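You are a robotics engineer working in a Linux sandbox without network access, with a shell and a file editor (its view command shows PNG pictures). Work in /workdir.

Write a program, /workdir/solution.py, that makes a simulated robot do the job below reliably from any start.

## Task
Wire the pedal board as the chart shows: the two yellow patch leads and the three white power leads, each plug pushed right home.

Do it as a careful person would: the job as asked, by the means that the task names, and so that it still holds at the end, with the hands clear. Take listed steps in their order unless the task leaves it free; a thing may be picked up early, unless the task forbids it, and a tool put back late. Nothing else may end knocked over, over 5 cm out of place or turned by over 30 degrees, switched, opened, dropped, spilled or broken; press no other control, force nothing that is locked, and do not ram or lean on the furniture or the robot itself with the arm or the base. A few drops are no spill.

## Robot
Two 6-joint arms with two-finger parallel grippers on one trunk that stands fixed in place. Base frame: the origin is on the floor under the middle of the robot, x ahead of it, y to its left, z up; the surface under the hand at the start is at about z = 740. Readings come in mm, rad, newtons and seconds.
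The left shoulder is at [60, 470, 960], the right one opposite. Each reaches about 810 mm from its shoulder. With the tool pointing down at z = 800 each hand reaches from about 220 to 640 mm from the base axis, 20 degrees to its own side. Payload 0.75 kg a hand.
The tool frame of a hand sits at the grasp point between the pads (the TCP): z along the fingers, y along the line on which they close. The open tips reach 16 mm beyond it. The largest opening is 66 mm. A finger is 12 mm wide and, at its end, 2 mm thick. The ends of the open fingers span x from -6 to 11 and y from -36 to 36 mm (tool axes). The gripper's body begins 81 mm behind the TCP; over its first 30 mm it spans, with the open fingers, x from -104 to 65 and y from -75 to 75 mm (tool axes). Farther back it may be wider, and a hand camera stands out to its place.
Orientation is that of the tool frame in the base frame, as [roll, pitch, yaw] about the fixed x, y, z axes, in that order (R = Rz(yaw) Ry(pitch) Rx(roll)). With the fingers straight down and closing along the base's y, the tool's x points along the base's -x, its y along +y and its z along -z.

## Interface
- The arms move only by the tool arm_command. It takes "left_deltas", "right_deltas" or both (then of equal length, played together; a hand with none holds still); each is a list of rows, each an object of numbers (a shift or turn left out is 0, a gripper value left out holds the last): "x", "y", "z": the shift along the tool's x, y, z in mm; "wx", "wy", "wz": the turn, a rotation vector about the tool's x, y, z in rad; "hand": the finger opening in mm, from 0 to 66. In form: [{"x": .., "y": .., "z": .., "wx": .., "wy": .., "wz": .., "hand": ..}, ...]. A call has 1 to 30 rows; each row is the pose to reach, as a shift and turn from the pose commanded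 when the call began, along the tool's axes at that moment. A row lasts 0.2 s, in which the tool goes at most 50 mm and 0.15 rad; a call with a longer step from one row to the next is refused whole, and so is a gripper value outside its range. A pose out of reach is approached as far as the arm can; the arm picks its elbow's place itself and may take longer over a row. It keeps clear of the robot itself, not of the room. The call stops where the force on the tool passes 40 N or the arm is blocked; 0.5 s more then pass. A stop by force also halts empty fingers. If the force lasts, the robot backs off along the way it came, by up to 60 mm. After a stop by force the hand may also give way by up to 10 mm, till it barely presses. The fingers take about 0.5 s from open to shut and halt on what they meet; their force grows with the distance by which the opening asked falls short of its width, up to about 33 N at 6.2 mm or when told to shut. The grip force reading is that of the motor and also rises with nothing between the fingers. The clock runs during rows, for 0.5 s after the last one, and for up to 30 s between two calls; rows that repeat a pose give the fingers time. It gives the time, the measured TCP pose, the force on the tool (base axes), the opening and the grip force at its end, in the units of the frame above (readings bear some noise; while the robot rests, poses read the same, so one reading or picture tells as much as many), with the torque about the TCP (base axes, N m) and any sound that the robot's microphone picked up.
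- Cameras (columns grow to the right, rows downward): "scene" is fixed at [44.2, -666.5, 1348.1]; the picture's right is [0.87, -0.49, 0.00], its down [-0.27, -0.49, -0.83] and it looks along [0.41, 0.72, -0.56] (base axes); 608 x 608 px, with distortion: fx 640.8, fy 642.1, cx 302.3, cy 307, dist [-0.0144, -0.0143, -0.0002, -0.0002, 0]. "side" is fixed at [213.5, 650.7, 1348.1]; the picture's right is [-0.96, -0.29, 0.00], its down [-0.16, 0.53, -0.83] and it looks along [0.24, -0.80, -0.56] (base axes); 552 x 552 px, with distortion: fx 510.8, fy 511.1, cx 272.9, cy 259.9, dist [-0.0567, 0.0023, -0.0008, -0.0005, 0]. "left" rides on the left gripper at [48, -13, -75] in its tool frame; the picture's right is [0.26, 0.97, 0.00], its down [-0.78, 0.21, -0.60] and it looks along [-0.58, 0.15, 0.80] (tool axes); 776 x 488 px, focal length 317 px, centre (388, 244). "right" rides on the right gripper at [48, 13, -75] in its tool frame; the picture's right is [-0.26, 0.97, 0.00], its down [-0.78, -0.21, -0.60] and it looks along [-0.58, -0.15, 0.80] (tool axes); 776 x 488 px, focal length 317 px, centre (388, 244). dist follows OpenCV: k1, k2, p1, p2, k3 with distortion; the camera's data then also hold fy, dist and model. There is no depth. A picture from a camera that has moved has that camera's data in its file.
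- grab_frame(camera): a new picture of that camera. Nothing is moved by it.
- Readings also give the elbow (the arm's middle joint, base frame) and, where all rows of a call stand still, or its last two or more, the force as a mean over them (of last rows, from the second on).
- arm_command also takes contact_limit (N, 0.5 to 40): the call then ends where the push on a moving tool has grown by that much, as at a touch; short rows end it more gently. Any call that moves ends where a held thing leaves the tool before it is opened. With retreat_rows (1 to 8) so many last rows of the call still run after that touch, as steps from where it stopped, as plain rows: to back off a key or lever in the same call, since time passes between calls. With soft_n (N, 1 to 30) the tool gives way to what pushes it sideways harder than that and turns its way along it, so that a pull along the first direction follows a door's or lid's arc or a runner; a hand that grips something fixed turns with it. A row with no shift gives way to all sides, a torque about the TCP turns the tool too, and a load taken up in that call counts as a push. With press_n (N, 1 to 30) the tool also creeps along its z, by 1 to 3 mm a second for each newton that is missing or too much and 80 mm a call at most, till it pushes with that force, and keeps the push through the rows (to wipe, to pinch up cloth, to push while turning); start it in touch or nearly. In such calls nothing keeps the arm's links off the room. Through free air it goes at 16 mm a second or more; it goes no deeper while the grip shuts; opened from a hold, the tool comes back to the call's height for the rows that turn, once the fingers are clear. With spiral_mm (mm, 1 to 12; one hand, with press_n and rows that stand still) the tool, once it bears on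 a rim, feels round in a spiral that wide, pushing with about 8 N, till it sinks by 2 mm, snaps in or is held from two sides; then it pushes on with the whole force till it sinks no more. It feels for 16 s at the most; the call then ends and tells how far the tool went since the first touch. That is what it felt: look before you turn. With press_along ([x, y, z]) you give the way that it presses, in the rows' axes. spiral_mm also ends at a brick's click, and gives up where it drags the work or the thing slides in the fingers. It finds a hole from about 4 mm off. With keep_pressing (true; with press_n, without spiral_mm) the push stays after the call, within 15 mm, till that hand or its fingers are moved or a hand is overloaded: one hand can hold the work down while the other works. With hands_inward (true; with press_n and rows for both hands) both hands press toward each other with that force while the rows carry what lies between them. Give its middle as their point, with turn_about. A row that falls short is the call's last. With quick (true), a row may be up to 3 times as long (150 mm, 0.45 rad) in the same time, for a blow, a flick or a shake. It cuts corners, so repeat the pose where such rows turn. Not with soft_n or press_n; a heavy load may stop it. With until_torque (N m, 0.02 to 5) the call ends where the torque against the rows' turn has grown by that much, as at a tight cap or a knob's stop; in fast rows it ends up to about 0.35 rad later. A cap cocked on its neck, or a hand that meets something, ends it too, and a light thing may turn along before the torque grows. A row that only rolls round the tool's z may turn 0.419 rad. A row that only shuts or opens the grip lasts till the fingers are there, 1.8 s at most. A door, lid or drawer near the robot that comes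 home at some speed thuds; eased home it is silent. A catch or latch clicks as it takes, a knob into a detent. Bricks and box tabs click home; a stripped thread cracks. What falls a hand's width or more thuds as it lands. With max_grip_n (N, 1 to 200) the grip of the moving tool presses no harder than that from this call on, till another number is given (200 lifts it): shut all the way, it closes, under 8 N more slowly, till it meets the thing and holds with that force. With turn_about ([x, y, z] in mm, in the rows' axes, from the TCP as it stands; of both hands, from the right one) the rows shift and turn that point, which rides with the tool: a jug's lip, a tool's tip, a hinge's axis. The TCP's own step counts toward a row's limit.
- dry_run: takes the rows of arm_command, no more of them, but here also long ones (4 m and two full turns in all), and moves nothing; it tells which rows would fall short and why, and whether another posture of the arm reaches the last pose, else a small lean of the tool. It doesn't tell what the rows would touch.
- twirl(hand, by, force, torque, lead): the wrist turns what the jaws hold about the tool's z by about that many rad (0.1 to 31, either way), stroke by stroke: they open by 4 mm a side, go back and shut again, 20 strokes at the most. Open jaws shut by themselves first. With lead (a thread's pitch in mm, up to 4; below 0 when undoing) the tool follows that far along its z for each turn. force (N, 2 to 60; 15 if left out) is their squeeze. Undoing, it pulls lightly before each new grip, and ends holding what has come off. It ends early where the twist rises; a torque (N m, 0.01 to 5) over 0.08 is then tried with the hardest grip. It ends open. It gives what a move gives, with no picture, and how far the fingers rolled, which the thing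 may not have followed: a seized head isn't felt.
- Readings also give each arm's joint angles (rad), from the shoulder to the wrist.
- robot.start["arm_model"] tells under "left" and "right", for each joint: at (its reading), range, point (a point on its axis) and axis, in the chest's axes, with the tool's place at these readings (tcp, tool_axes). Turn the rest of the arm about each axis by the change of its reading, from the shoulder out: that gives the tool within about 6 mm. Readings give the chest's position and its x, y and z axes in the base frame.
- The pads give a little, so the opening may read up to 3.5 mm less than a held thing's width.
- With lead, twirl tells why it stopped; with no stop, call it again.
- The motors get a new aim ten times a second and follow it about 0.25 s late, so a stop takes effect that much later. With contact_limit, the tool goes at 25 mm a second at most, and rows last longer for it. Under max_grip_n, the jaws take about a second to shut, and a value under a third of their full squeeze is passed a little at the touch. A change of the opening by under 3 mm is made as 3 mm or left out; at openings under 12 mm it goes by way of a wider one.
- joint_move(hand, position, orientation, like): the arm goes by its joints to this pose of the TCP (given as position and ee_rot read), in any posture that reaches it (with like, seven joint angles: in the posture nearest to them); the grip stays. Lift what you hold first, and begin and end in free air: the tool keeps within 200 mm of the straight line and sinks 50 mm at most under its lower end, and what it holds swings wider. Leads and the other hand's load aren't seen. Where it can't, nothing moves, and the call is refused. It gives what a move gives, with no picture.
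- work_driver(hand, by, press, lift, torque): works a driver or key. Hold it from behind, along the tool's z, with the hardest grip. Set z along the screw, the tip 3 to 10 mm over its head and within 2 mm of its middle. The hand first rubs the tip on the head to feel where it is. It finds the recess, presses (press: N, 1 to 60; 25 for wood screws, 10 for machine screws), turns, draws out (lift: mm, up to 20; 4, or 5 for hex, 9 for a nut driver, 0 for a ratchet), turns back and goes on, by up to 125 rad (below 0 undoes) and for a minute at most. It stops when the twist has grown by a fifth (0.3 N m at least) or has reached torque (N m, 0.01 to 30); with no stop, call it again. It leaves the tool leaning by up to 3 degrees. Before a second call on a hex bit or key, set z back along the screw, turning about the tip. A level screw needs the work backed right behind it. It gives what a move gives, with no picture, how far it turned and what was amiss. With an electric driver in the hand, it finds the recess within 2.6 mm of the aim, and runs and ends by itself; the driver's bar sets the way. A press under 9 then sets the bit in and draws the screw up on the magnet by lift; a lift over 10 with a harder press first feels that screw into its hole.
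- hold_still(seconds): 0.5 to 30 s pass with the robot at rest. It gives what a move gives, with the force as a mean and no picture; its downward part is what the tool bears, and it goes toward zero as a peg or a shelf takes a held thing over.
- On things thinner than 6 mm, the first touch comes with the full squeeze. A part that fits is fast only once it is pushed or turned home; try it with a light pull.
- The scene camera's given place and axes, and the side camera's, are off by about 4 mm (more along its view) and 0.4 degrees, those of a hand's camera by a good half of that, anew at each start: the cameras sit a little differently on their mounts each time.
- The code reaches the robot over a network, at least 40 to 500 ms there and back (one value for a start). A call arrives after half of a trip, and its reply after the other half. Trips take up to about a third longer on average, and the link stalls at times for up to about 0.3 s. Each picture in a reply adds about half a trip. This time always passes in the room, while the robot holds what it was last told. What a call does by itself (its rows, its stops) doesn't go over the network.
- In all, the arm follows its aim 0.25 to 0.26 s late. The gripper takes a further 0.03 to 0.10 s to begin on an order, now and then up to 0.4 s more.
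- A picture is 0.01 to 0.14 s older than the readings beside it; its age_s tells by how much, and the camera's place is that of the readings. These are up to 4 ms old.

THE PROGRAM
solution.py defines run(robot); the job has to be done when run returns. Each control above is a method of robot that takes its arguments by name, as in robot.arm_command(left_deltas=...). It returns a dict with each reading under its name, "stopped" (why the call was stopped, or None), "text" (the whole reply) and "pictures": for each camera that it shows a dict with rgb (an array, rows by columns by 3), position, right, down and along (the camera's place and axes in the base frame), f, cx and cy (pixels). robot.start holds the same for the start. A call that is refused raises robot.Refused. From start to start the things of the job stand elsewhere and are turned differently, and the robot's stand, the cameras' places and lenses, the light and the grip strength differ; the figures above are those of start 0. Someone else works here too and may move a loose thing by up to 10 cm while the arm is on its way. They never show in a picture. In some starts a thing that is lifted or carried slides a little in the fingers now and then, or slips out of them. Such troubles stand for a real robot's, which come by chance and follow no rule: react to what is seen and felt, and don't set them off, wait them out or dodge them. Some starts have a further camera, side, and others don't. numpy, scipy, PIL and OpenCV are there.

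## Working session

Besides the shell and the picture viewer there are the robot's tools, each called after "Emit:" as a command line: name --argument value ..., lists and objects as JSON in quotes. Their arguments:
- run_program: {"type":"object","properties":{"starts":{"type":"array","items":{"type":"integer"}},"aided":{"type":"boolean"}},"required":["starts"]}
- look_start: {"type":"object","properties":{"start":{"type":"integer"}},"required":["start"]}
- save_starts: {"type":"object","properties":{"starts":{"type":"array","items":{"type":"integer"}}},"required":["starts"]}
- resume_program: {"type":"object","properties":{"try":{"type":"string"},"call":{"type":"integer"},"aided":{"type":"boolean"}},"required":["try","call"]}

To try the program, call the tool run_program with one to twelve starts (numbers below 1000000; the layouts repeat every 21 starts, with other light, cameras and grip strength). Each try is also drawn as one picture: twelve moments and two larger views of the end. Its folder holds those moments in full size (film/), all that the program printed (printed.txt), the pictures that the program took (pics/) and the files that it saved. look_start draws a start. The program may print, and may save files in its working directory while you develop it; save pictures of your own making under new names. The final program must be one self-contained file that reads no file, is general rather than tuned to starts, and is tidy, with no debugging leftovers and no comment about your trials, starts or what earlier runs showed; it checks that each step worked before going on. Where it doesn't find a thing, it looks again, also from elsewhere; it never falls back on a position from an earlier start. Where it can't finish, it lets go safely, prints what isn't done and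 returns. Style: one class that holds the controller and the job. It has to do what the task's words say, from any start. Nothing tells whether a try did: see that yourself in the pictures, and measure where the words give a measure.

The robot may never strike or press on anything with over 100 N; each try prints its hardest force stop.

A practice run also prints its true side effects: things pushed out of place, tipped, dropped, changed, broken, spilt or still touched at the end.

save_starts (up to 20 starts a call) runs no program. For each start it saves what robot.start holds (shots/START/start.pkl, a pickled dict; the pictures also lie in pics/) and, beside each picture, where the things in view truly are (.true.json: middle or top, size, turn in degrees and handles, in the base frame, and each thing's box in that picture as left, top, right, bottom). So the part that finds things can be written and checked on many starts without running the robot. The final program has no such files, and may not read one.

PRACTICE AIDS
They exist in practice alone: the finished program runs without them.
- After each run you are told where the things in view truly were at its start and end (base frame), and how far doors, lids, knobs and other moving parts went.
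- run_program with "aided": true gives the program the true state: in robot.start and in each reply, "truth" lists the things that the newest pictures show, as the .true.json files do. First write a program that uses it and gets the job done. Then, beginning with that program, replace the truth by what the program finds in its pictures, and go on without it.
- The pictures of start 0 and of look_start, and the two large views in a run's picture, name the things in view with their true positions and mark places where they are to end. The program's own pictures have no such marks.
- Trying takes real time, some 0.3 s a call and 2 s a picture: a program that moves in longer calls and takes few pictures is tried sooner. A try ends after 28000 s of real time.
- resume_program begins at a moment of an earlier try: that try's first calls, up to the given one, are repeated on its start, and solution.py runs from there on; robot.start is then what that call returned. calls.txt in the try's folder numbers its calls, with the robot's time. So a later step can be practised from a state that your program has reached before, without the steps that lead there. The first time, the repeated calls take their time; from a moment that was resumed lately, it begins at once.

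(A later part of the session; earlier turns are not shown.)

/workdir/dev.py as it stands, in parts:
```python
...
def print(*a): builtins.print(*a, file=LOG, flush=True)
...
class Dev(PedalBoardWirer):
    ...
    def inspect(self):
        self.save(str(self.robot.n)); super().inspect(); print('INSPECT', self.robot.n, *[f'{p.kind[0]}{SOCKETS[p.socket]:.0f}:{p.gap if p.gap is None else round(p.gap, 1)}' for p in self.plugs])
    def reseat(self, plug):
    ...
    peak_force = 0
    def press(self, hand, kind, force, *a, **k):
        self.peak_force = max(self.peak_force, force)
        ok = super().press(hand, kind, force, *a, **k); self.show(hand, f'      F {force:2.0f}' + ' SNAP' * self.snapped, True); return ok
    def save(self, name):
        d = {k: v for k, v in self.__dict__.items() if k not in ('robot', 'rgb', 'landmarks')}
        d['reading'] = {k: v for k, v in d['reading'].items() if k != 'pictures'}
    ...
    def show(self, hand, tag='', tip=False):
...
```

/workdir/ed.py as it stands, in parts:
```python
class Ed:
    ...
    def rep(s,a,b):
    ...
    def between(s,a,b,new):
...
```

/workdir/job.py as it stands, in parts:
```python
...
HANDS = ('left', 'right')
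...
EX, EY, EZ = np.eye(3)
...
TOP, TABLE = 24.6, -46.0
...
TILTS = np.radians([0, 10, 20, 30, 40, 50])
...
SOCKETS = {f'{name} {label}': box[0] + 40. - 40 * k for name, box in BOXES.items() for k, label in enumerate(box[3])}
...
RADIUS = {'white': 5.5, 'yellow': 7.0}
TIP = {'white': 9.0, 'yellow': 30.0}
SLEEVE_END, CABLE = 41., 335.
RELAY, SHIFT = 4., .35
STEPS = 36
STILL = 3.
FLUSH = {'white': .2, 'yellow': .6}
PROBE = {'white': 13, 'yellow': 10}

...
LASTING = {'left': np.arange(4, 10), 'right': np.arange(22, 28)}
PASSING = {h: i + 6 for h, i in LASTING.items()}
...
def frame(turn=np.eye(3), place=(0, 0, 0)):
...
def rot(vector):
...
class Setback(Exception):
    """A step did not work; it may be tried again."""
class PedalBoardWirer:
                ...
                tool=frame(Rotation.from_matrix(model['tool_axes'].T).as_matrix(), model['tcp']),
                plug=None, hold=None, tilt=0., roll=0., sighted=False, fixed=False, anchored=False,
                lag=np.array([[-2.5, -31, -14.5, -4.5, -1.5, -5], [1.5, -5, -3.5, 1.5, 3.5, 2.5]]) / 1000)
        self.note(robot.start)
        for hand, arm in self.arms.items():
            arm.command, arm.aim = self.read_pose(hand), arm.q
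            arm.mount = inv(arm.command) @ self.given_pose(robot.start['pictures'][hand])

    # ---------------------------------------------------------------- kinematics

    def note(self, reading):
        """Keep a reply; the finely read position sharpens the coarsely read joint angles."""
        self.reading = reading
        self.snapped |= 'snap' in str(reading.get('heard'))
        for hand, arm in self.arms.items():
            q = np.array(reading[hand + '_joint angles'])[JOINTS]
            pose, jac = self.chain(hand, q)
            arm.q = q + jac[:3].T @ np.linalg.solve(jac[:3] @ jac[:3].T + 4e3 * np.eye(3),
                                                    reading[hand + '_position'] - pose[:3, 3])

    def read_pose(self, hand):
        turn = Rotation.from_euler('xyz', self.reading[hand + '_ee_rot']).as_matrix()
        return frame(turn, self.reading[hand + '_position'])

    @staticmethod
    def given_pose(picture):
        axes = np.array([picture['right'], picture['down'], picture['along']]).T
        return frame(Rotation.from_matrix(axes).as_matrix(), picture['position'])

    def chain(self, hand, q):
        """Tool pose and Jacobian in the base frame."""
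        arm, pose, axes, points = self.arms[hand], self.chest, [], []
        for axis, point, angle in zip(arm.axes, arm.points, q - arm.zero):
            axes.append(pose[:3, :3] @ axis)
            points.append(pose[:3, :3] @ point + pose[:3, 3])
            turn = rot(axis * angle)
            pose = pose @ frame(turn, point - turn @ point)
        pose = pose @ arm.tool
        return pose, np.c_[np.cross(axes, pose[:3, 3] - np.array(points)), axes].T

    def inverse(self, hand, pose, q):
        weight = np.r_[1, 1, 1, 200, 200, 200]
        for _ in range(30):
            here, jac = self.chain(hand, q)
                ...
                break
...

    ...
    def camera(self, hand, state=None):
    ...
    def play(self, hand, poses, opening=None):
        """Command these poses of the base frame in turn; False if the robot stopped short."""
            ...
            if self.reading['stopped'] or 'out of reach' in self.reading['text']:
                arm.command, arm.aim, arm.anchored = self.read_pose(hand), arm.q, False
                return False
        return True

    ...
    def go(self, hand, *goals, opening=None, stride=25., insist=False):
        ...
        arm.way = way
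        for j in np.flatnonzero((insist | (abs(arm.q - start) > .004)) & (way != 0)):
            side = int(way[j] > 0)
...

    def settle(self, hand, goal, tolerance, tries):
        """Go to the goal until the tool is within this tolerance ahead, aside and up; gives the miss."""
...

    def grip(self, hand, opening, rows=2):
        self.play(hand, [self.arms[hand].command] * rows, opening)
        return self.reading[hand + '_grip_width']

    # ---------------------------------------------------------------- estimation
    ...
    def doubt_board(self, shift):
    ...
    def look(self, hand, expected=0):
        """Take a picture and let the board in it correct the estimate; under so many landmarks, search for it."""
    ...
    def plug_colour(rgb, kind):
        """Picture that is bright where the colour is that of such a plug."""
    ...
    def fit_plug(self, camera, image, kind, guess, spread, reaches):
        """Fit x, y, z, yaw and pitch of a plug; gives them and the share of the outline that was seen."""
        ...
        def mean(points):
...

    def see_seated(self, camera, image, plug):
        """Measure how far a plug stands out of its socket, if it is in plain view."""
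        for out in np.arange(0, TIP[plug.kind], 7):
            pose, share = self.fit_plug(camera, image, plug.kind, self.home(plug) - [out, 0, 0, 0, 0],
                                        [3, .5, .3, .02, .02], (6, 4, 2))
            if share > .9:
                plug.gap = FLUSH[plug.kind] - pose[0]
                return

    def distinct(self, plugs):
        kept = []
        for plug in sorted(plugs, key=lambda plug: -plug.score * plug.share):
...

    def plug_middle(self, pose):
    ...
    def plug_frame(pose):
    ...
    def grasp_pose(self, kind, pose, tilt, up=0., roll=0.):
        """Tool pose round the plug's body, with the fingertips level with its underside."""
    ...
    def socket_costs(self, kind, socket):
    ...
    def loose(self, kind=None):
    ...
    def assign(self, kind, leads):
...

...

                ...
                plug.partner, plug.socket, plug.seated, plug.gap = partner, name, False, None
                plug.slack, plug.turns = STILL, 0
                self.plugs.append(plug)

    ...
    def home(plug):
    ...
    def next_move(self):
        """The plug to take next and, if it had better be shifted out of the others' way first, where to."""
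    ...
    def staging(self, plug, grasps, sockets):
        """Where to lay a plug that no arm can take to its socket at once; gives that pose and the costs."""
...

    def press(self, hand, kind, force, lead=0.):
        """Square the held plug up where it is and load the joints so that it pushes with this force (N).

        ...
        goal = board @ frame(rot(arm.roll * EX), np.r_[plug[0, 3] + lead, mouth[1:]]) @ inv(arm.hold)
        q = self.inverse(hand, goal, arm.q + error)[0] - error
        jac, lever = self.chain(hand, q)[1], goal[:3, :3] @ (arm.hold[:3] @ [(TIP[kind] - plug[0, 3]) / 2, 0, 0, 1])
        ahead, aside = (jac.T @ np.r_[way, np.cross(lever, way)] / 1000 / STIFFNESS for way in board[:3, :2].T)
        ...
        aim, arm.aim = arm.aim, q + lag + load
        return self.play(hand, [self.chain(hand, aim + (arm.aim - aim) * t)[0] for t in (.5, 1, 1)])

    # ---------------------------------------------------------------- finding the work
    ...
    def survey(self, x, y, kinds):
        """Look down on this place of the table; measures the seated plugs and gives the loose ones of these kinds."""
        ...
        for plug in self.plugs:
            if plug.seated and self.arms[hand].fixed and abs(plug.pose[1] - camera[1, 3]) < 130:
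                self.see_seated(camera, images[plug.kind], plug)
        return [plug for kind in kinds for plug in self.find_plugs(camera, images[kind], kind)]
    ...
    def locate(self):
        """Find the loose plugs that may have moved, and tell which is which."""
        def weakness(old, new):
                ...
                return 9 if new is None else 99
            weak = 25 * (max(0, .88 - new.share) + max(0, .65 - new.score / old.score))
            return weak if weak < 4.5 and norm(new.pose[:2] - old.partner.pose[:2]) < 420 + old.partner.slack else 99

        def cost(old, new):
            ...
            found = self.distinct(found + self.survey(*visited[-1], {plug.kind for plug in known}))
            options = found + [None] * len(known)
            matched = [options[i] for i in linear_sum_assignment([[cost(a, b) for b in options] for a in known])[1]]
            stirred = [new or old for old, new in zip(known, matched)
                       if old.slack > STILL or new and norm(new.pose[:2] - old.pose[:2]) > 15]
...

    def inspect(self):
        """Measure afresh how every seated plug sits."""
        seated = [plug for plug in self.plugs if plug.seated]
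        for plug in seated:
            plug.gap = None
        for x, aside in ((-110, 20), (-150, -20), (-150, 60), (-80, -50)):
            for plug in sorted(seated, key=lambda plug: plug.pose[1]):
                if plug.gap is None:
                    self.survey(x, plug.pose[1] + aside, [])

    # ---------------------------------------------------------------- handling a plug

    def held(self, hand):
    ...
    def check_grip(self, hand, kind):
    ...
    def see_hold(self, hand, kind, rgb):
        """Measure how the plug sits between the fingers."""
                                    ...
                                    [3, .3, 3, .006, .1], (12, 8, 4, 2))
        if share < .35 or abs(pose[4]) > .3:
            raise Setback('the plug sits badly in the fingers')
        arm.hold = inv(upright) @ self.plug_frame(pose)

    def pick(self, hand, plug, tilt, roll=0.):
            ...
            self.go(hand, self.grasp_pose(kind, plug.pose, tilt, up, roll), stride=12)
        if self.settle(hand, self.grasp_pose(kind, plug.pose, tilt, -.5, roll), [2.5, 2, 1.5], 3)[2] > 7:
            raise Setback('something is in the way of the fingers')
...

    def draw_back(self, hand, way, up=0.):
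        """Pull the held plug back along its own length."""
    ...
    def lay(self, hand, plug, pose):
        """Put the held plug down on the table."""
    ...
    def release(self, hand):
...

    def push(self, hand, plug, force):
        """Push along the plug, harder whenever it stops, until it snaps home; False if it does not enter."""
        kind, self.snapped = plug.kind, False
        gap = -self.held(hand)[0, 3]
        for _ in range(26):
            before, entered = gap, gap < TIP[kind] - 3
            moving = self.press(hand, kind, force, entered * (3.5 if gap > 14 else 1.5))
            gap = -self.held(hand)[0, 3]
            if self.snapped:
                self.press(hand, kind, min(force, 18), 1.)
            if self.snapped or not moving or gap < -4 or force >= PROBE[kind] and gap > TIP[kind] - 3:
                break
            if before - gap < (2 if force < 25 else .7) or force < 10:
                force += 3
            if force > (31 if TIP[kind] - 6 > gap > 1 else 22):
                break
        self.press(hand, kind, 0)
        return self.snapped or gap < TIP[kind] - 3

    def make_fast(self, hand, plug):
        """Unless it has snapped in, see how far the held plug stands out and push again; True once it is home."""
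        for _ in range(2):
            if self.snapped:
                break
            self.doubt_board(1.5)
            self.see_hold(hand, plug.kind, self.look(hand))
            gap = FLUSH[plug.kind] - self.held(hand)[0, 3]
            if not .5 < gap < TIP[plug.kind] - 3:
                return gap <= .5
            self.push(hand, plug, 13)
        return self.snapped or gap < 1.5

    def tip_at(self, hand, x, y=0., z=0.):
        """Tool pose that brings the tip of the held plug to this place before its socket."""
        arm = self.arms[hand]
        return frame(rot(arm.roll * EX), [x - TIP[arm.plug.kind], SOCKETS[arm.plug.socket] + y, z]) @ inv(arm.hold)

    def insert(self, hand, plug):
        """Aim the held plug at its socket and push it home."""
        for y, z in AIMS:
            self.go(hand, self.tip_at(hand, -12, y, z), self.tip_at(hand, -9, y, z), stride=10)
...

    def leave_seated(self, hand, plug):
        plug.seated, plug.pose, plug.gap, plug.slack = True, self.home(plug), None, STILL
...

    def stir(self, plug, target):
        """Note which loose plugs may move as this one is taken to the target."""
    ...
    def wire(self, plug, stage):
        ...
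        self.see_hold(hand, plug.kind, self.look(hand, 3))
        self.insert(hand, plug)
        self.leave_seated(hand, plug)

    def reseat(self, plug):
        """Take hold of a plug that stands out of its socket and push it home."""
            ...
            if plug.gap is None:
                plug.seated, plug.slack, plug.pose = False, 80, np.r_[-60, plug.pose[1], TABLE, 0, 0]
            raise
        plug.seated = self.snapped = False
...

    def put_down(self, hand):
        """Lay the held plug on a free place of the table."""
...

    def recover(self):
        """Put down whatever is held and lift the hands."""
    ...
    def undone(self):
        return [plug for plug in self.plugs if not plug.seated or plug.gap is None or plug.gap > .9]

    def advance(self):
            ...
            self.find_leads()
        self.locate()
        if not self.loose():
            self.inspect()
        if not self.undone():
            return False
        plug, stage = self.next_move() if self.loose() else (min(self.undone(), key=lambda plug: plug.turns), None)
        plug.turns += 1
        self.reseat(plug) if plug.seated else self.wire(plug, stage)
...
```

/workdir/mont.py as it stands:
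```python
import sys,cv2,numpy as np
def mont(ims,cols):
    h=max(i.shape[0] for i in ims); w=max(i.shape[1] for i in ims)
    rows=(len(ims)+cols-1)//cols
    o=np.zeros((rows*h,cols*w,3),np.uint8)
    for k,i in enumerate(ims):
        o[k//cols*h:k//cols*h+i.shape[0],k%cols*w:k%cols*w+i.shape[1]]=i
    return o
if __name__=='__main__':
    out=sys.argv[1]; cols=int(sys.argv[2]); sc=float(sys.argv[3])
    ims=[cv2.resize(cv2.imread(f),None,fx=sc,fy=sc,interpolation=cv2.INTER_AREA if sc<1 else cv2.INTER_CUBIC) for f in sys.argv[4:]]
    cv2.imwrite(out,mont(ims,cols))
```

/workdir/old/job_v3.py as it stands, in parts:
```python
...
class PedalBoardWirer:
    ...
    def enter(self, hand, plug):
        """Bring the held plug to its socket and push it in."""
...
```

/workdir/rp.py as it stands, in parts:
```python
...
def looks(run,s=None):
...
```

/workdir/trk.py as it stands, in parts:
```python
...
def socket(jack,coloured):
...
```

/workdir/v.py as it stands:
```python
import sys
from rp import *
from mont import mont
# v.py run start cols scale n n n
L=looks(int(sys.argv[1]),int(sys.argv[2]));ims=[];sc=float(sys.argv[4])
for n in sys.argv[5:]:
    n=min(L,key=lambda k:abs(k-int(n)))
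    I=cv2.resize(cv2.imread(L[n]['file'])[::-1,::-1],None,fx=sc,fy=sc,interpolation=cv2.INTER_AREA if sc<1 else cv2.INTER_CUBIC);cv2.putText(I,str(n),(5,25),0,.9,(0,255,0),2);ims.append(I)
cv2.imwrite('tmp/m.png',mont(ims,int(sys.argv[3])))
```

```bash
cd /workdir && grep -vE '^      F|seen|look' runs/022_start13/log.txt | sed -n '12,100p' | cut -c1-190 | grep -nE "WIRE|PICK|picked|fit|STOP|SETB|Setb|LAY|forecast" | sed -n '18,70p'
```

```text
27:     fit yellow [14.9 0.1 -10.7] [-0.0 1.6] 0.8
31:  forecast 24.63 now 0.00
32:WIRE 94 CHORUS 18 V -65.0 real 296
33: PICK 94 left tilt 40 at [-81 -18 338]
34:     fit white [-81.1 -18.3 -40.4] [337.9 0.5] 0.93
35:     fit white [-81.6 -18.3 -40.4] [338.2 -0.1] 0.98
36:   picked -0.5 102 [-98.2 -12.2 -28.9]  F [-2.3 1.7 2.4] w 9.6 30.0
37:     fit white [19.0 -0.0 -11.0] [0.5 1.4] 0.84
38:     fit white [19.2 -0.0 -11.0] [0.4 1.6] 0.89
42:  forecast 24.63 now 0.05
43:WIRE 121 POWER 18 V 25.0 real 344
44: PICK 121 left tilt 40 at [-52 39 19]
45:     fit white [-52.8 38.8 -40.0] [19.5 0.5] 0.91
46:     fit white [-53.3 38.4 -40.3] [19.6 0.3] 0.98
47:   picked -0.4 129 [-70.3 31.7 -28.9]  F [0.5 -2.6 4.5] w 9.6 29.7
48:     fit white [18.8 -0.0 -11.6] [0.2 1.5] 0.8
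49:     fit white [19.0 -0.0 -11.5] [0.2 1.9] 0.89
53:  forecast 24.58 now 24.19
54:WIRE 145 POWER 12 V 65.0 real 388
55: PICK 145 right tilt 30 at [-33 -375 -9]
56:     fit white [-32.8 -372.7 -41.4] [-11.9 -1.2] 0.41
57:   picked 57.3 147 [-46.9 -372.3 29.3]  F [1.6 0.8 1.8] w 19.1 0.0
58:! SETBACK 147 ['advance', 'wire', 'wire', 'pick', 'pick']
59:Setback: the plug is not where it was
61:  forecast 0.81 now 0.50
62:WIRE 152 POWER 12 V 65.0 real 408
63: PICK 152 left tilt 40 at [-94 -175 336]
64:     fit white [-94.6 -174.7 -40.4] [334.8 -0.1] 0.75
65:     fit white [-95.6 -174.6 -40.2] [334.9 -0.4] 0.7
66:! STOP 162 stopped in row 1 (left hand): the force on the tool passed its limit at 53 N (the readings are from after the stop); the commanded pose is now the measured one
68:   picked 7.8 162 [-101.0 -164.6 -20.6]  F [-0.9 -5.0 14.0] w 8.7 24.0
69:! STOP 164 stopped in row 9 (left hand): the force on the tool passed its limit at 40 N (the readings are from after the stop); the commanded pose is now the measured one
71:! SETBACK 164 ['wire', 'travel', 'sweep', 'go', 'go']
72:Setback: stopped in row 9 (left hand): the force on the tool passed its limit at 40 N (the readings are from after the stop); the commanded pose is now the measured one
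75:  forecast 2.13 now 1.84
76:WIRE 174 POWER 12 V 65.0 real 469
77: PICK 174 left tilt 30 at [-71 -164 290]
78:     fit white [-72.0 -162.7 -42.3] [295.9 -20.3] 1.0
79:     fit white [-71.1 -164.1 -40.7] [297.1 -21.2] 0.66
80:   picked 1.5 184 [-77.3 -152.1 -21.4]  F [0.0 1.9 5.7] w 9.6 29.5
81:     fit white [18.9 0.7 -18.2] [0.4 6.5] 0.64
82:     fit white [19.6 0.9 -18.5] [0.1 8.4] 0.61
84:! STOP 200 stopped in row 3 (left hand): the force on the tool passed its limit at 40 N (the readings are from after the stop); the commanded pose is now the measured one
87:! SETBACK 202 ['insert', 'make_fast', 'make_fast', 'see_hold', 'check_grip']
88:Setback: the fingers do not hold the plug alone
```

```bash
cd /workdir && python3 v.py 22 13 2 .75 153 156 158 170 190 196
```

```text
(no output)
```

View /workdir/tmp/m.png

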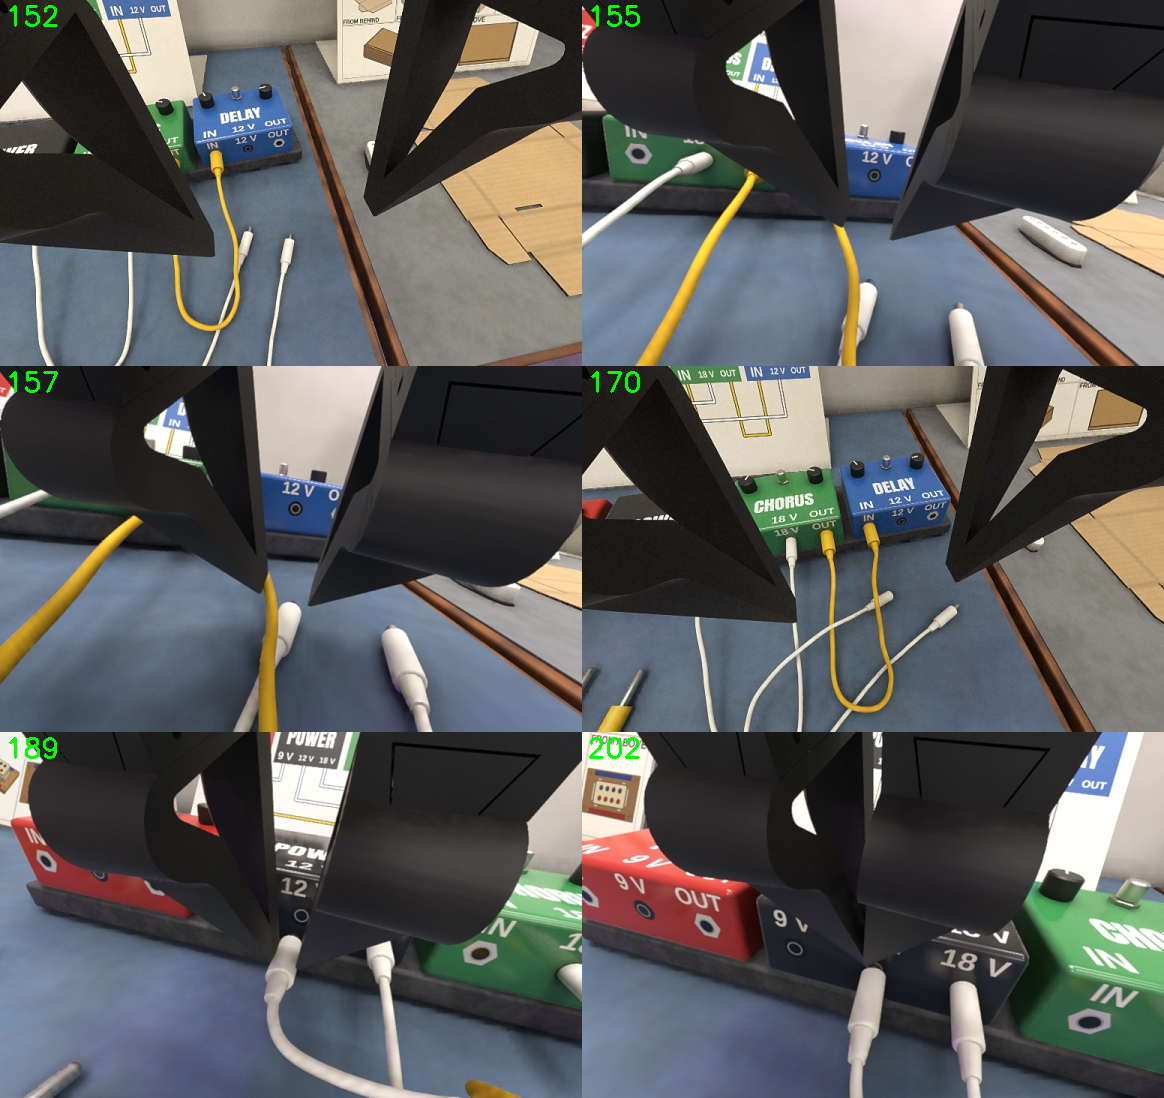

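```bash
cd /workdir && cat rp.py ed.py && cat > s2.py <<'E'
import sys,re
from rp import *
from job import *
j=PedalBoardWirer.__new__(PedalBoardWirer)
def best(camera,image,kind,y):
    b=(0,None)
    for out in np.arange(0,TIP[kind],7):
        pose,share=j.fit_plug(camera,image,kind,np.array([-out,y,0,0,0.]),[3,.5,.3,.02,.02],(6,4,2))
        if share>b[0]: b=(share,pose[0])
    return b
for s in map(int,sys.argv[1:]):
    L=looks(22,s);last=[]
    for n in sorted(L):
        e=L[n]
        if e['tool'][2,3]<120 or n>330: continue
        rgb=cv2.imread(e['file'])[...,::-1];o=[]
        for name,y in SOCKETS.items():
            kind='white' if 'V' in name else 'yellow'
            if abs(y-e['camera'][1,3])<130 and abs(y)<200:
                sh,x=best(e['camera'],j.plug_colour(rgb,kind),kind,y)
                o.append(f'{kind[0]}{y:.0f}:{sh:.2f}'+(f'/{-x:.0f}' if sh>.5 else ''))
        print(s,n,np.round(e['tool'][:2,3]),*o)
E
python3 s2.py 13 17 2>&1 | cut -c1-150 | awk 'NR%2==0' | head -70
```

```text
import pickle,glob,numpy as np,cv2,os,json
np.set_printoptions(linewidth=200,suppress=True,precision=2)
def looks(run,s=None):
    run=glob.glob(f'/workdir/runs/{run:03d}_start{"*" if s is None else s}')[0]
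    log=pickle.load(open(run+'/log.pkl','rb'));files=[f for f in sorted(glob.glob(run+'/pics/*.png'),key=lambda f:int(os.path.basename(f).split('_')[0])) if not os.path.basename(f).startswith('000')]
    G=[l for l in log if l[1]=='grab_frame'];files=files[-len(G):]
    return {l[0]:dict(l[3].get('est',{}),file=f,truth=l[3].get('truth'),cam=l[2]['camera']) for l,f in zip(G,files)}
def rgb(l): return np.ascontiguousarray(cv2.imread(l['file'])[...,::-1])
def blank(cls,s=0):
    class R: start=pickle.load(open(f'/workdir/shots/{s}/start.pkl','rb'))
    return cls(R())
class Ed:
    def __init__(s,f='job.py'): s.f=f; s.s=open(f).read()
    def rep(s,a,b):
        assert s.s.count(a)==1,(s.s.count(a),a)
        s.s=s.s.replace(a,b)
    def between(s,a,b,new):
        assert s.s.count(a)==1,(s.s.count(a),a)
        i=s.s.index(a); j=s.s.index(b,i+1) if b else len(s.s); s.s=s.s[:i]+new+s.s[j:]
    def save(s): open(s.f,'w').write(s.s)
13 6 [-150.   90.] w195:0.00 y155:0.00 w105:0.14 w65:0.00 w25:0.00 y-25:0.00
13 10 [-185. -216.] y-105:0.00 y-155:0.07 w-195:0.00
13 15 [-146.   70.] y155:0.00 w105:0.27 w65:0.25 w25:0.25 y-25:0.00 w-65:0.00
13 20 [-145. -202.] w-65:0.00 y-105:0.00 y-155:0.34 w-195:0.25
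13 90 [-152. -165.] y-25:0.00 w-65:0.00 y-105:1.00/-1 y-155:1.00/-1 w-195:0.27
13 94 [-112. -156.] y-25:0.00 w-65:0.00 y-105:1.00/-1 y-155:1.00/-1 w-195:0.18
13 152 [-174. -206.] w-65:0.00 y-105:0.23 y-155:1.00/-1 w-195:0.18
13 172 [-109. -157.] y-25:0.00 w-65:0.00 y-105:1.00/-1 y-155:1.00/-0 w-195:0.25
13 207 [-103.   58.] y155:0.00 w105:0.23 w65:0.98/5 w25:1.00/-0 y-25:0.00 w-65:0.00
13 211 [-89. 138.] w195:0.25 y155:0.00 w105:0.23 w65:0.00 w25:0.23
13 215 [-212.    0.] w105:0.27 w65:1.00/4 w25:1.00/-0 y-25:0.00 w-65:1.00/-0 y-105:0.57/-1
13 219 [-145.  200.] w195:0.23 y155:0.00 w105:0.00 w65:0.00
13 224 [-107. -156.] y-25:0.00 w-65:0.00 y-105:1.00/-1 y-155:1.00/-0 w-195:0.20
13 228 [-207. -159.] y-25:0.00 w-65:1.00/-0 y-105:1.00/-1 y-155:1.00/-0 w-195:0.25
13 259 [-146.   71.] y155:0.00 w105:0.23 w65:0.98/5 w25:1.00/-0 y-25:0.00 w-65:0.00
13 263 [-212.  162.] w195:0.25 y155:0.00 w105:0.27 w65:0.77/5 w25:0.00
13 267 [-100.  269.] w195:0.00 y155:0.00
13 271 [-145.  -70.] w25:1.00/-0 y-25:0.00 w-65:1.00/-0 y-105:1.00/-1 y-155:0.41 w-195:0.00
13 276 [-208. -161.] y-25:0.00 w-65:1.00/-0 y-105:1.00/-1 y-155:1.00/-0 w-195:1.00/-1
13 313 [-156.  142.] w195:0.27 y155:0.00 w105:0.25 w65:0.82/5 w25:0.00
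13 317 [-90. 137.] w195:0.20 y155:0.00 w105:0.20 w65:0.00 w25:0.14
13 321 [-87.   1.] w105:0.23 w65:1.00/5 w25:1.00/-0 y-25:0.98/-1 w-65:0.27 y-105:0.32
13 325 [-146.  200.] w195:0.20 y155:0.00 w105:0.00 w65:0.00
13 329 [-210.   -1.] w105:0.30 w65:1.00/5 w25:1.00/-0 y-25:1.00/-1 w-65:1.00/-0 y-105:0.59/-1
17 4 [-222. -189.] w-65:0.14 y-105:0.00 y-155:0.14 w-195:0.16
17 9 [-147.   70.] y155:0.00 w105:0.27 w65:0.20 w25:0.23 y-25:0.00 w-65:0.00
17 14 [-144. -200.] w-65:0.00 y-105:0.00 y-155:0.34 w-195:0.23
17 41 [-216. -151.] y-25:0.00 w-65:0.23 y-105:0.00 y-155:0.36 w-195:0.16
17 103 [ -99. -160.] y-25:0.00 w-65:0.00 y-105:0.82/-1 y-155:0.32 w-195:0.23
17 144 [-154. -221.] y-105:0.00 y-155:0.34 w-195:0.20
17 160 [-157. -164.] y-25:0.00 w-65:0.00 y-105:1.00/-0 y-155:0.36 w-195:0.23
17 264 [-184.  119.] w195:0.27 y155:0.00 w105:0.27 w65:1.00/-0 w25:0.45 y-25:0.00
17 269 [-144.  -70.] w65:0.00 w25:0.00 y-25:1.00/13 w-65:1.00/-0 y-105:1.00/-0 y-155:1.00/-0
17 273 [ -85. -137.] y-25:0.61/13 w-65:0.00 y-105:1.00/-1 y-155:1.00/-1 w-195:0.95/-0
17 278 [-88. 136.] w195:0.18 y155:0.00 w105:0.20 w65:0.00 w25:0.00
17 283 [-144. -201.] w-65:0.00 y-105:0.00 y-155:1.00/-1 w-195:1.00/-0
17 287 [-101. -269.] y-155:0.05 w-195:0.00
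17 315 [-183.  131.] w195:0.20 y155:0.00 w105:1.00/-1 w65:1.00/-0 w25:0.00
17 320 [-105.  -25.] w105:0.00 w65:0.00 w25:0.95/-0 y-25:1.00/13 w-65:1.00/0 y-105:1.00/-0
17 324 [-210.   -1.] w105:0.23 w65:0.98/-1 w25:1.00/-0 y-25:1.00/13 w-65:1.00/-0 y-105:1.00/-1
17 329 [-147.   68.] y155:0.00 w105:1.00/-0 w65:1.00/-0 w25:1.00/-0 y-25:0.00 w-65:0.00
```

```bash
cd /workdir && cp job.py old/job_v5.py && cat > e13.py <<'E'
from ed import Ed
e=Ed()
e.rep("""                arm.command, arm.aim, arm.anchored = self.read_pose(hand), arm.q, False
""","""                arm.aim, arm.anchored = arm.q + arm.lag.mean(0), False
                arm.command = self.chain(hand, arm.aim)[0]
""")
e.rep("(abs(arm.q - start) > .004)) & (way != 0)):","(abs(arm.q - start) > .004)) & (way != 0) & arm.anchored):")
e.between("    def grip(self","    # ------","""    def grip(self, hand, opening, rows=2):
        return self.play(hand, [self.arms[hand].command] * rows, opening)

""")
e.between("    def see_seated","    def distinct","""    def see_seated(self, camera, image, plug):
        \"\"\"Measure how far a plug stands out of its socket, if it is there and in plain view.\"\"\"
        for out in np.arange(0, TIP[plug.kind], 7):
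            pose, share = self.fit_plug(camera, image, plug.kind, self.home(plug) - [out, 0, 0, 0, 0],
                                        [3, .5, .3, .02, .02], (6, 4, 2))
            if share > (.75 if plug.seated and plug.gap is None else .9):
                plug.seated, plug.pose, plug.slack = True, self.home(plug), STILL
                plug.gap = FLUSH[plug.kind] - pose[0]
                return

""")
e.rep("plug.slack, plug.turns = STILL, 0","plug.firm, plug.slack, plug.turns = False, STILL, 0")
e.rep("""            if plug.seated and self.arms[hand].fixed and abs(plug.pose[1] - camera[1, 3]) < 130:
""","""            near = self.arms[hand].fixed and abs(SOCKETS[plug.socket] - camera[1, 3]) < 130
            if near and (plug.seated or plug.slack >= LOST):
""")
e.rep("STILL = 3.\n","STILL, LOST = 3., 80.\n")
e.rep("PROBE = {'white': 13, 'yellow': 10}","PROBE = {'white': 16, 'yellow': 13}")
e.rep("RELAY, SHIFT = 4., .35","RELAY, SHIFT = 4., .3")
e.rep("""            weak = 25 * (max(0, .88 - new.share) + max(0, .65 - new.score / old.score))
""","""            weak = 25 * (max(0, .88 - new.share) + max(0, .65 - new.score / old.score))
            weak += max(0, abs(new.pose[1]) - max(300, abs(old.pose[1]) + 10)) / 15
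""")
e.rep("""            options = found + [None] * len(known)
            matched = [options[i] for i in linear_sum_assignment([[cost(a, b) for b in options] for a in known])[1]]
""","""            known = self.loose()
            options = found + [None] * len(known)
            costs = np.reshape([cost(a, b) for a in known for b in options], (len(known), len(options)))
            matched = [options[i] for i in linear_sum_assignment(costs)[1]]
""")
e.between("    def inspect(self)","    # ------","""    def inspect(self):
        \"\"\"Look at the seated plugs whose depth is unknown; once none is loose, at all of them afresh.\"\"\"
        seated = [plug for plug in self.plugs if plug.seated]
        if not self.loose():
            for plug in seated:
                plug.gap = None
        for x, aside in ((-110, 20), (-150, -20), (-150, 60), (-80, -50)):
            for plug in sorted(seated, key=lambda plug: plug.pose[1]):
                if plug.gap is None:
                    self.survey(x, plug.pose[1] + aside, [])

""")
e.between("    def press(self","        q = self.inverse(hand, goal, arm.q + error)",'''    def press(self, hand, mouth, force, lead=0.):
        """Square the held plug up on this point of the face and load the joints to push with this force (N).

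        The first joint is weak; past its limit the socket's wall takes a sideways share instead."""
        arm, plug, board = self.arms[hand], self.held(hand), self.board()
        error, inside = self.state[LASTING[hand]] + self.state[PASSING[hand]], TIP[arm.plug.kind] - plug[0, 3]
        goal = board @ frame(rot(arm.roll * EX), mouth + (plug[0, 3] + lead) * EX) @ inv(arm.hold)
''')
e.rep("(arm.hold[:3] @ [(TIP[kind] - plug[0, 3]) / 2, 0, 0, 1])","(arm.hold[:3] @ [inside / 2, 0, 0, 1])")
e.rep("""        return self.play(hand, [self.chain(hand, aim + (arm.aim - aim) * t)[0] for t in (.5, 1, 1)])
""","""        if not self.play(hand, [self.chain(hand, aim + (arm.aim - aim) * t)[0] for t in (.5, 1, 1)]):
            raise Setback(self.reading['stopped'] or 'the arm cannot follow')
""")
e.rep("""        if share < .35 or abs(pose[4]) > .3:
            raise Setback('the plug sits badly in the fingers')
""","""        slid = pose[:3] + self.grasp_pose(kind, np.zeros(5), arm.tilt)[:3, 3]
        if share < .35 or abs(pose[4]) > .3 or abs(slid[0]) > 8 or slid[2] < -3.5:
            raise Setback('the plug sits badly in the fingers')
""")
e.between("        if self.settle(hand, self.grasp_pose(kind, plug.pose, tilt, -.5","    def draw_back","""        up = -.5 if plug.pose[2] == level else -2.5
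        if self.settle(hand, self.grasp_pose(kind, plug.pose, tilt, up, roll), [2.5, 2, 1.5], 3)[2] > 7:
            raise Setback('something is in the way of the fingers')
        if not self.grip(hand, 0, 3):
            raise Setback('the fingers caught on something')
        self.check_grip(hand, kind)
        pitched = np.r_[0, 0, 0, 0, plug.pose[4]]
        arm.plug, arm.hold = plug, inv(self.grasp_pose(kind, pitched, tilt, up)) @ self.plug_frame(pitched)

""")
e.between("    def push(self","    def tip_at",'''    def push(self, hand, plug, force):
        """Push along the plug, harder whenever it stops, until it snaps home; False if it does not enter.

        A long pin wedges if the hand drifts, so while it slides in it is kept on the line where it entered."""
        kind, self.snapped, here = plug.kind, False, self.held(hand)
        mouth, gap = None, -here[0, 3]
        for _ in range(26):
            before, sliding = gap, 13 < gap < TIP[kind] - 6
            if mouth is None or not sliding:
                mouth = here[:3, 3] + gap * here[:3, 0]
                mouth[0] = 0
            self.press(hand, mouth, force, 3. if sliding else 1.5 * (gap < TIP[kind] - 3))
            here = self.held(hand)
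            gap = -here[0, 3]
            if self.snapped:
                self.press(hand, mouth, min(force, 18), 1.)
            if self.snapped or gap < -4 or force >= PROBE[kind] and gap > TIP[kind] - 3:
                break
            if before - gap < (2 if force < 25 else .7) or force < 10:
                force += 3
            if force > (16 if gap > 14 else 31 if TIP[kind] - 6 > gap > 1 else 22):
                break
        self.press(hand, mouth, 0)
        return self.snapped or gap < TIP[kind] - 3

    def make_fast(self, hand, plug):
        """Unless it has snapped in, see how the held plug sits and push again; False if it is not well inside."""
        gap = 0
        for _ in range(3):
            if self.snapped:
                return True
            self.doubt_board(1.5)
            self.see_hold(hand, plug.kind, self.look(hand))
            gap = FLUSH[plug.kind] - self.held(hand)[0, 3]
            if gap > TIP[plug.kind] - 3 or not self.push(hand, plug, 13):
                return False
            if gap < 1.5:
                break
        return self.snapped or gap < TIP[plug.kind] / 2

''')
e.between("    def leave_seated","    def stir","""    def leave_seated(self, hand, plug, firm):
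        plug.seated, plug.firm, plug.pose, plug.slack = True, firm, self.home(plug), STILL
        plug.gap = 0. if self.snapped else None
        self.release(hand)

""")
e.rep("""        self.insert(hand, plug)
        self.leave_seated(hand, plug)

    def reseat""","""        self.insert(hand, plug)
        self.leave_seated(hand, plug, self.snapped)

    def reseat""")
e.rep("""            self.insert(hand, plug)
        self.leave_seated(hand, plug)
""","""            self.insert(hand, plug)
        self.leave_seated(hand, plug, True)
""")
e.rep("""                plug.seated, plug.slack, plug.pose = False, 80, np.r_[-60, plug.pose[1], TABLE, 0, 0]
""","""                self.lose(plug, self.home(plug))
""")
e.between("    def put_down","    def recover",'''    @staticmethod
    def lose(plug, place):
        """Note that a plug was last seen at this place and has to be looked for."""
        plug.seated, plug.firm, plug.slack = False, False, LOST
        plug.pose = np.r_[min(-50, place[0]), place[1], TABLE + RADIUS[plug.kind], 0, 0]

    def put_down(self, hand):
        """Lay the held plug on a free place of the table, unless it is gone or well inside its socket."""
        arm = self.arms[hand]
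        plug, arm.plug, place = arm.plug, None, self.held(hand)[:3, 3]
        self.lose(plug, place)
        if self.reading[hand + '_grip_width'] > 5 and norm(place - self.home(plug)[:3]) > .55 * TIP[plug.kind]:
            self.draw_back(hand, max(0, place[0] + TIP[plug.kind] + 25))
            grasps = np.full((len(HANDS), len(TILTS)), np.inf)
            grasps[HANDS.index(hand), abs(TILTS - arm.tilt).argmin()] = 0
            spot = self.staging(plug, grasps, self.socket_costs(plug.kind, plug.socket))[0]
            self.lay(hand, plug, plug.pose if spot is None else spot)

''')
e.rep("if not plug.seated or plug.gap is None or plug.gap > .9]","if not (plug.seated and plug.firm) or plug.gap is None or plug.gap > 1.5]")
e.between("        self.locate()\n","        plug.turns += 1","""        self.locate()
        self.inspect()
        if not self.undone():
            return False
        out = [plug for plug in self.undone() if plug.seated and (plug.turns < 4 or not self.loose())]
        plug, stage = (min(out, key=lambda plug: plug.turns), None) if out else self.next_move()
""")
e.save()
d=Ed('dev.py')
d.rep("""    def press(self, hand, kind, force, *a, **k):
        self.peak_force = max(self.peak_force, force)
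        ok = super().press(hand, kind, force, *a, **k); self.show(hand, f'      F {force:2.0f}' + ' SNAP' * self.snapped, True); return ok
""","""    def press(self, hand, kind, force, *a, **k):
        self.peak_force = max(self.peak_force, force)
        try: super().press(hand, kind, force, *a, **k)
        finally: self.show(hand, f'      F {force:2.0f}' + ' SNAP' * self.snapped, True)
""")
d.rep("""        self.save(str(self.robot.n)); super().inspect(); print('INSPECT',""","""        if not self.loose(): self.save(str(self.robot.n))
        n = self.robot.n; super().inspect()
        if self.robot.n > n: print('INSPECT',""")
d.save()
E
python3 e13.py && grep -n "self.grip(" job.py && python3 -c "import job"
```

```text
950:        if not self.grip(hand, 0, 3):
973:        self.grip(hand, min(66, max(20, self.reading[hand + '_grip_width'] + 9)))
```

```bash
cd /workdir && cat > e14.py <<'E'
from ed import Ed
e=Ed()
e.rep("slid = pose[:3] + self.grasp_pose(kind, np.zeros(5), arm.tilt)[:3, 3]","slid = self.plug_middle(pose) + 13 * EX + self.grasp_pose(kind, np.zeros(5), arm.tilt)[:3, 3]")
e.rep("""                self.lose(plug, self.home(plug))
            raise
""","""                self.lose(plug, self.home(plug))
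            plug.gap = None
            raise
""")
e.save()
E
python3 e14.py && cat job.py dev.py > solution.py && python3 -c "import solution" && rm -f log.txt
```

```text
(no output)
```

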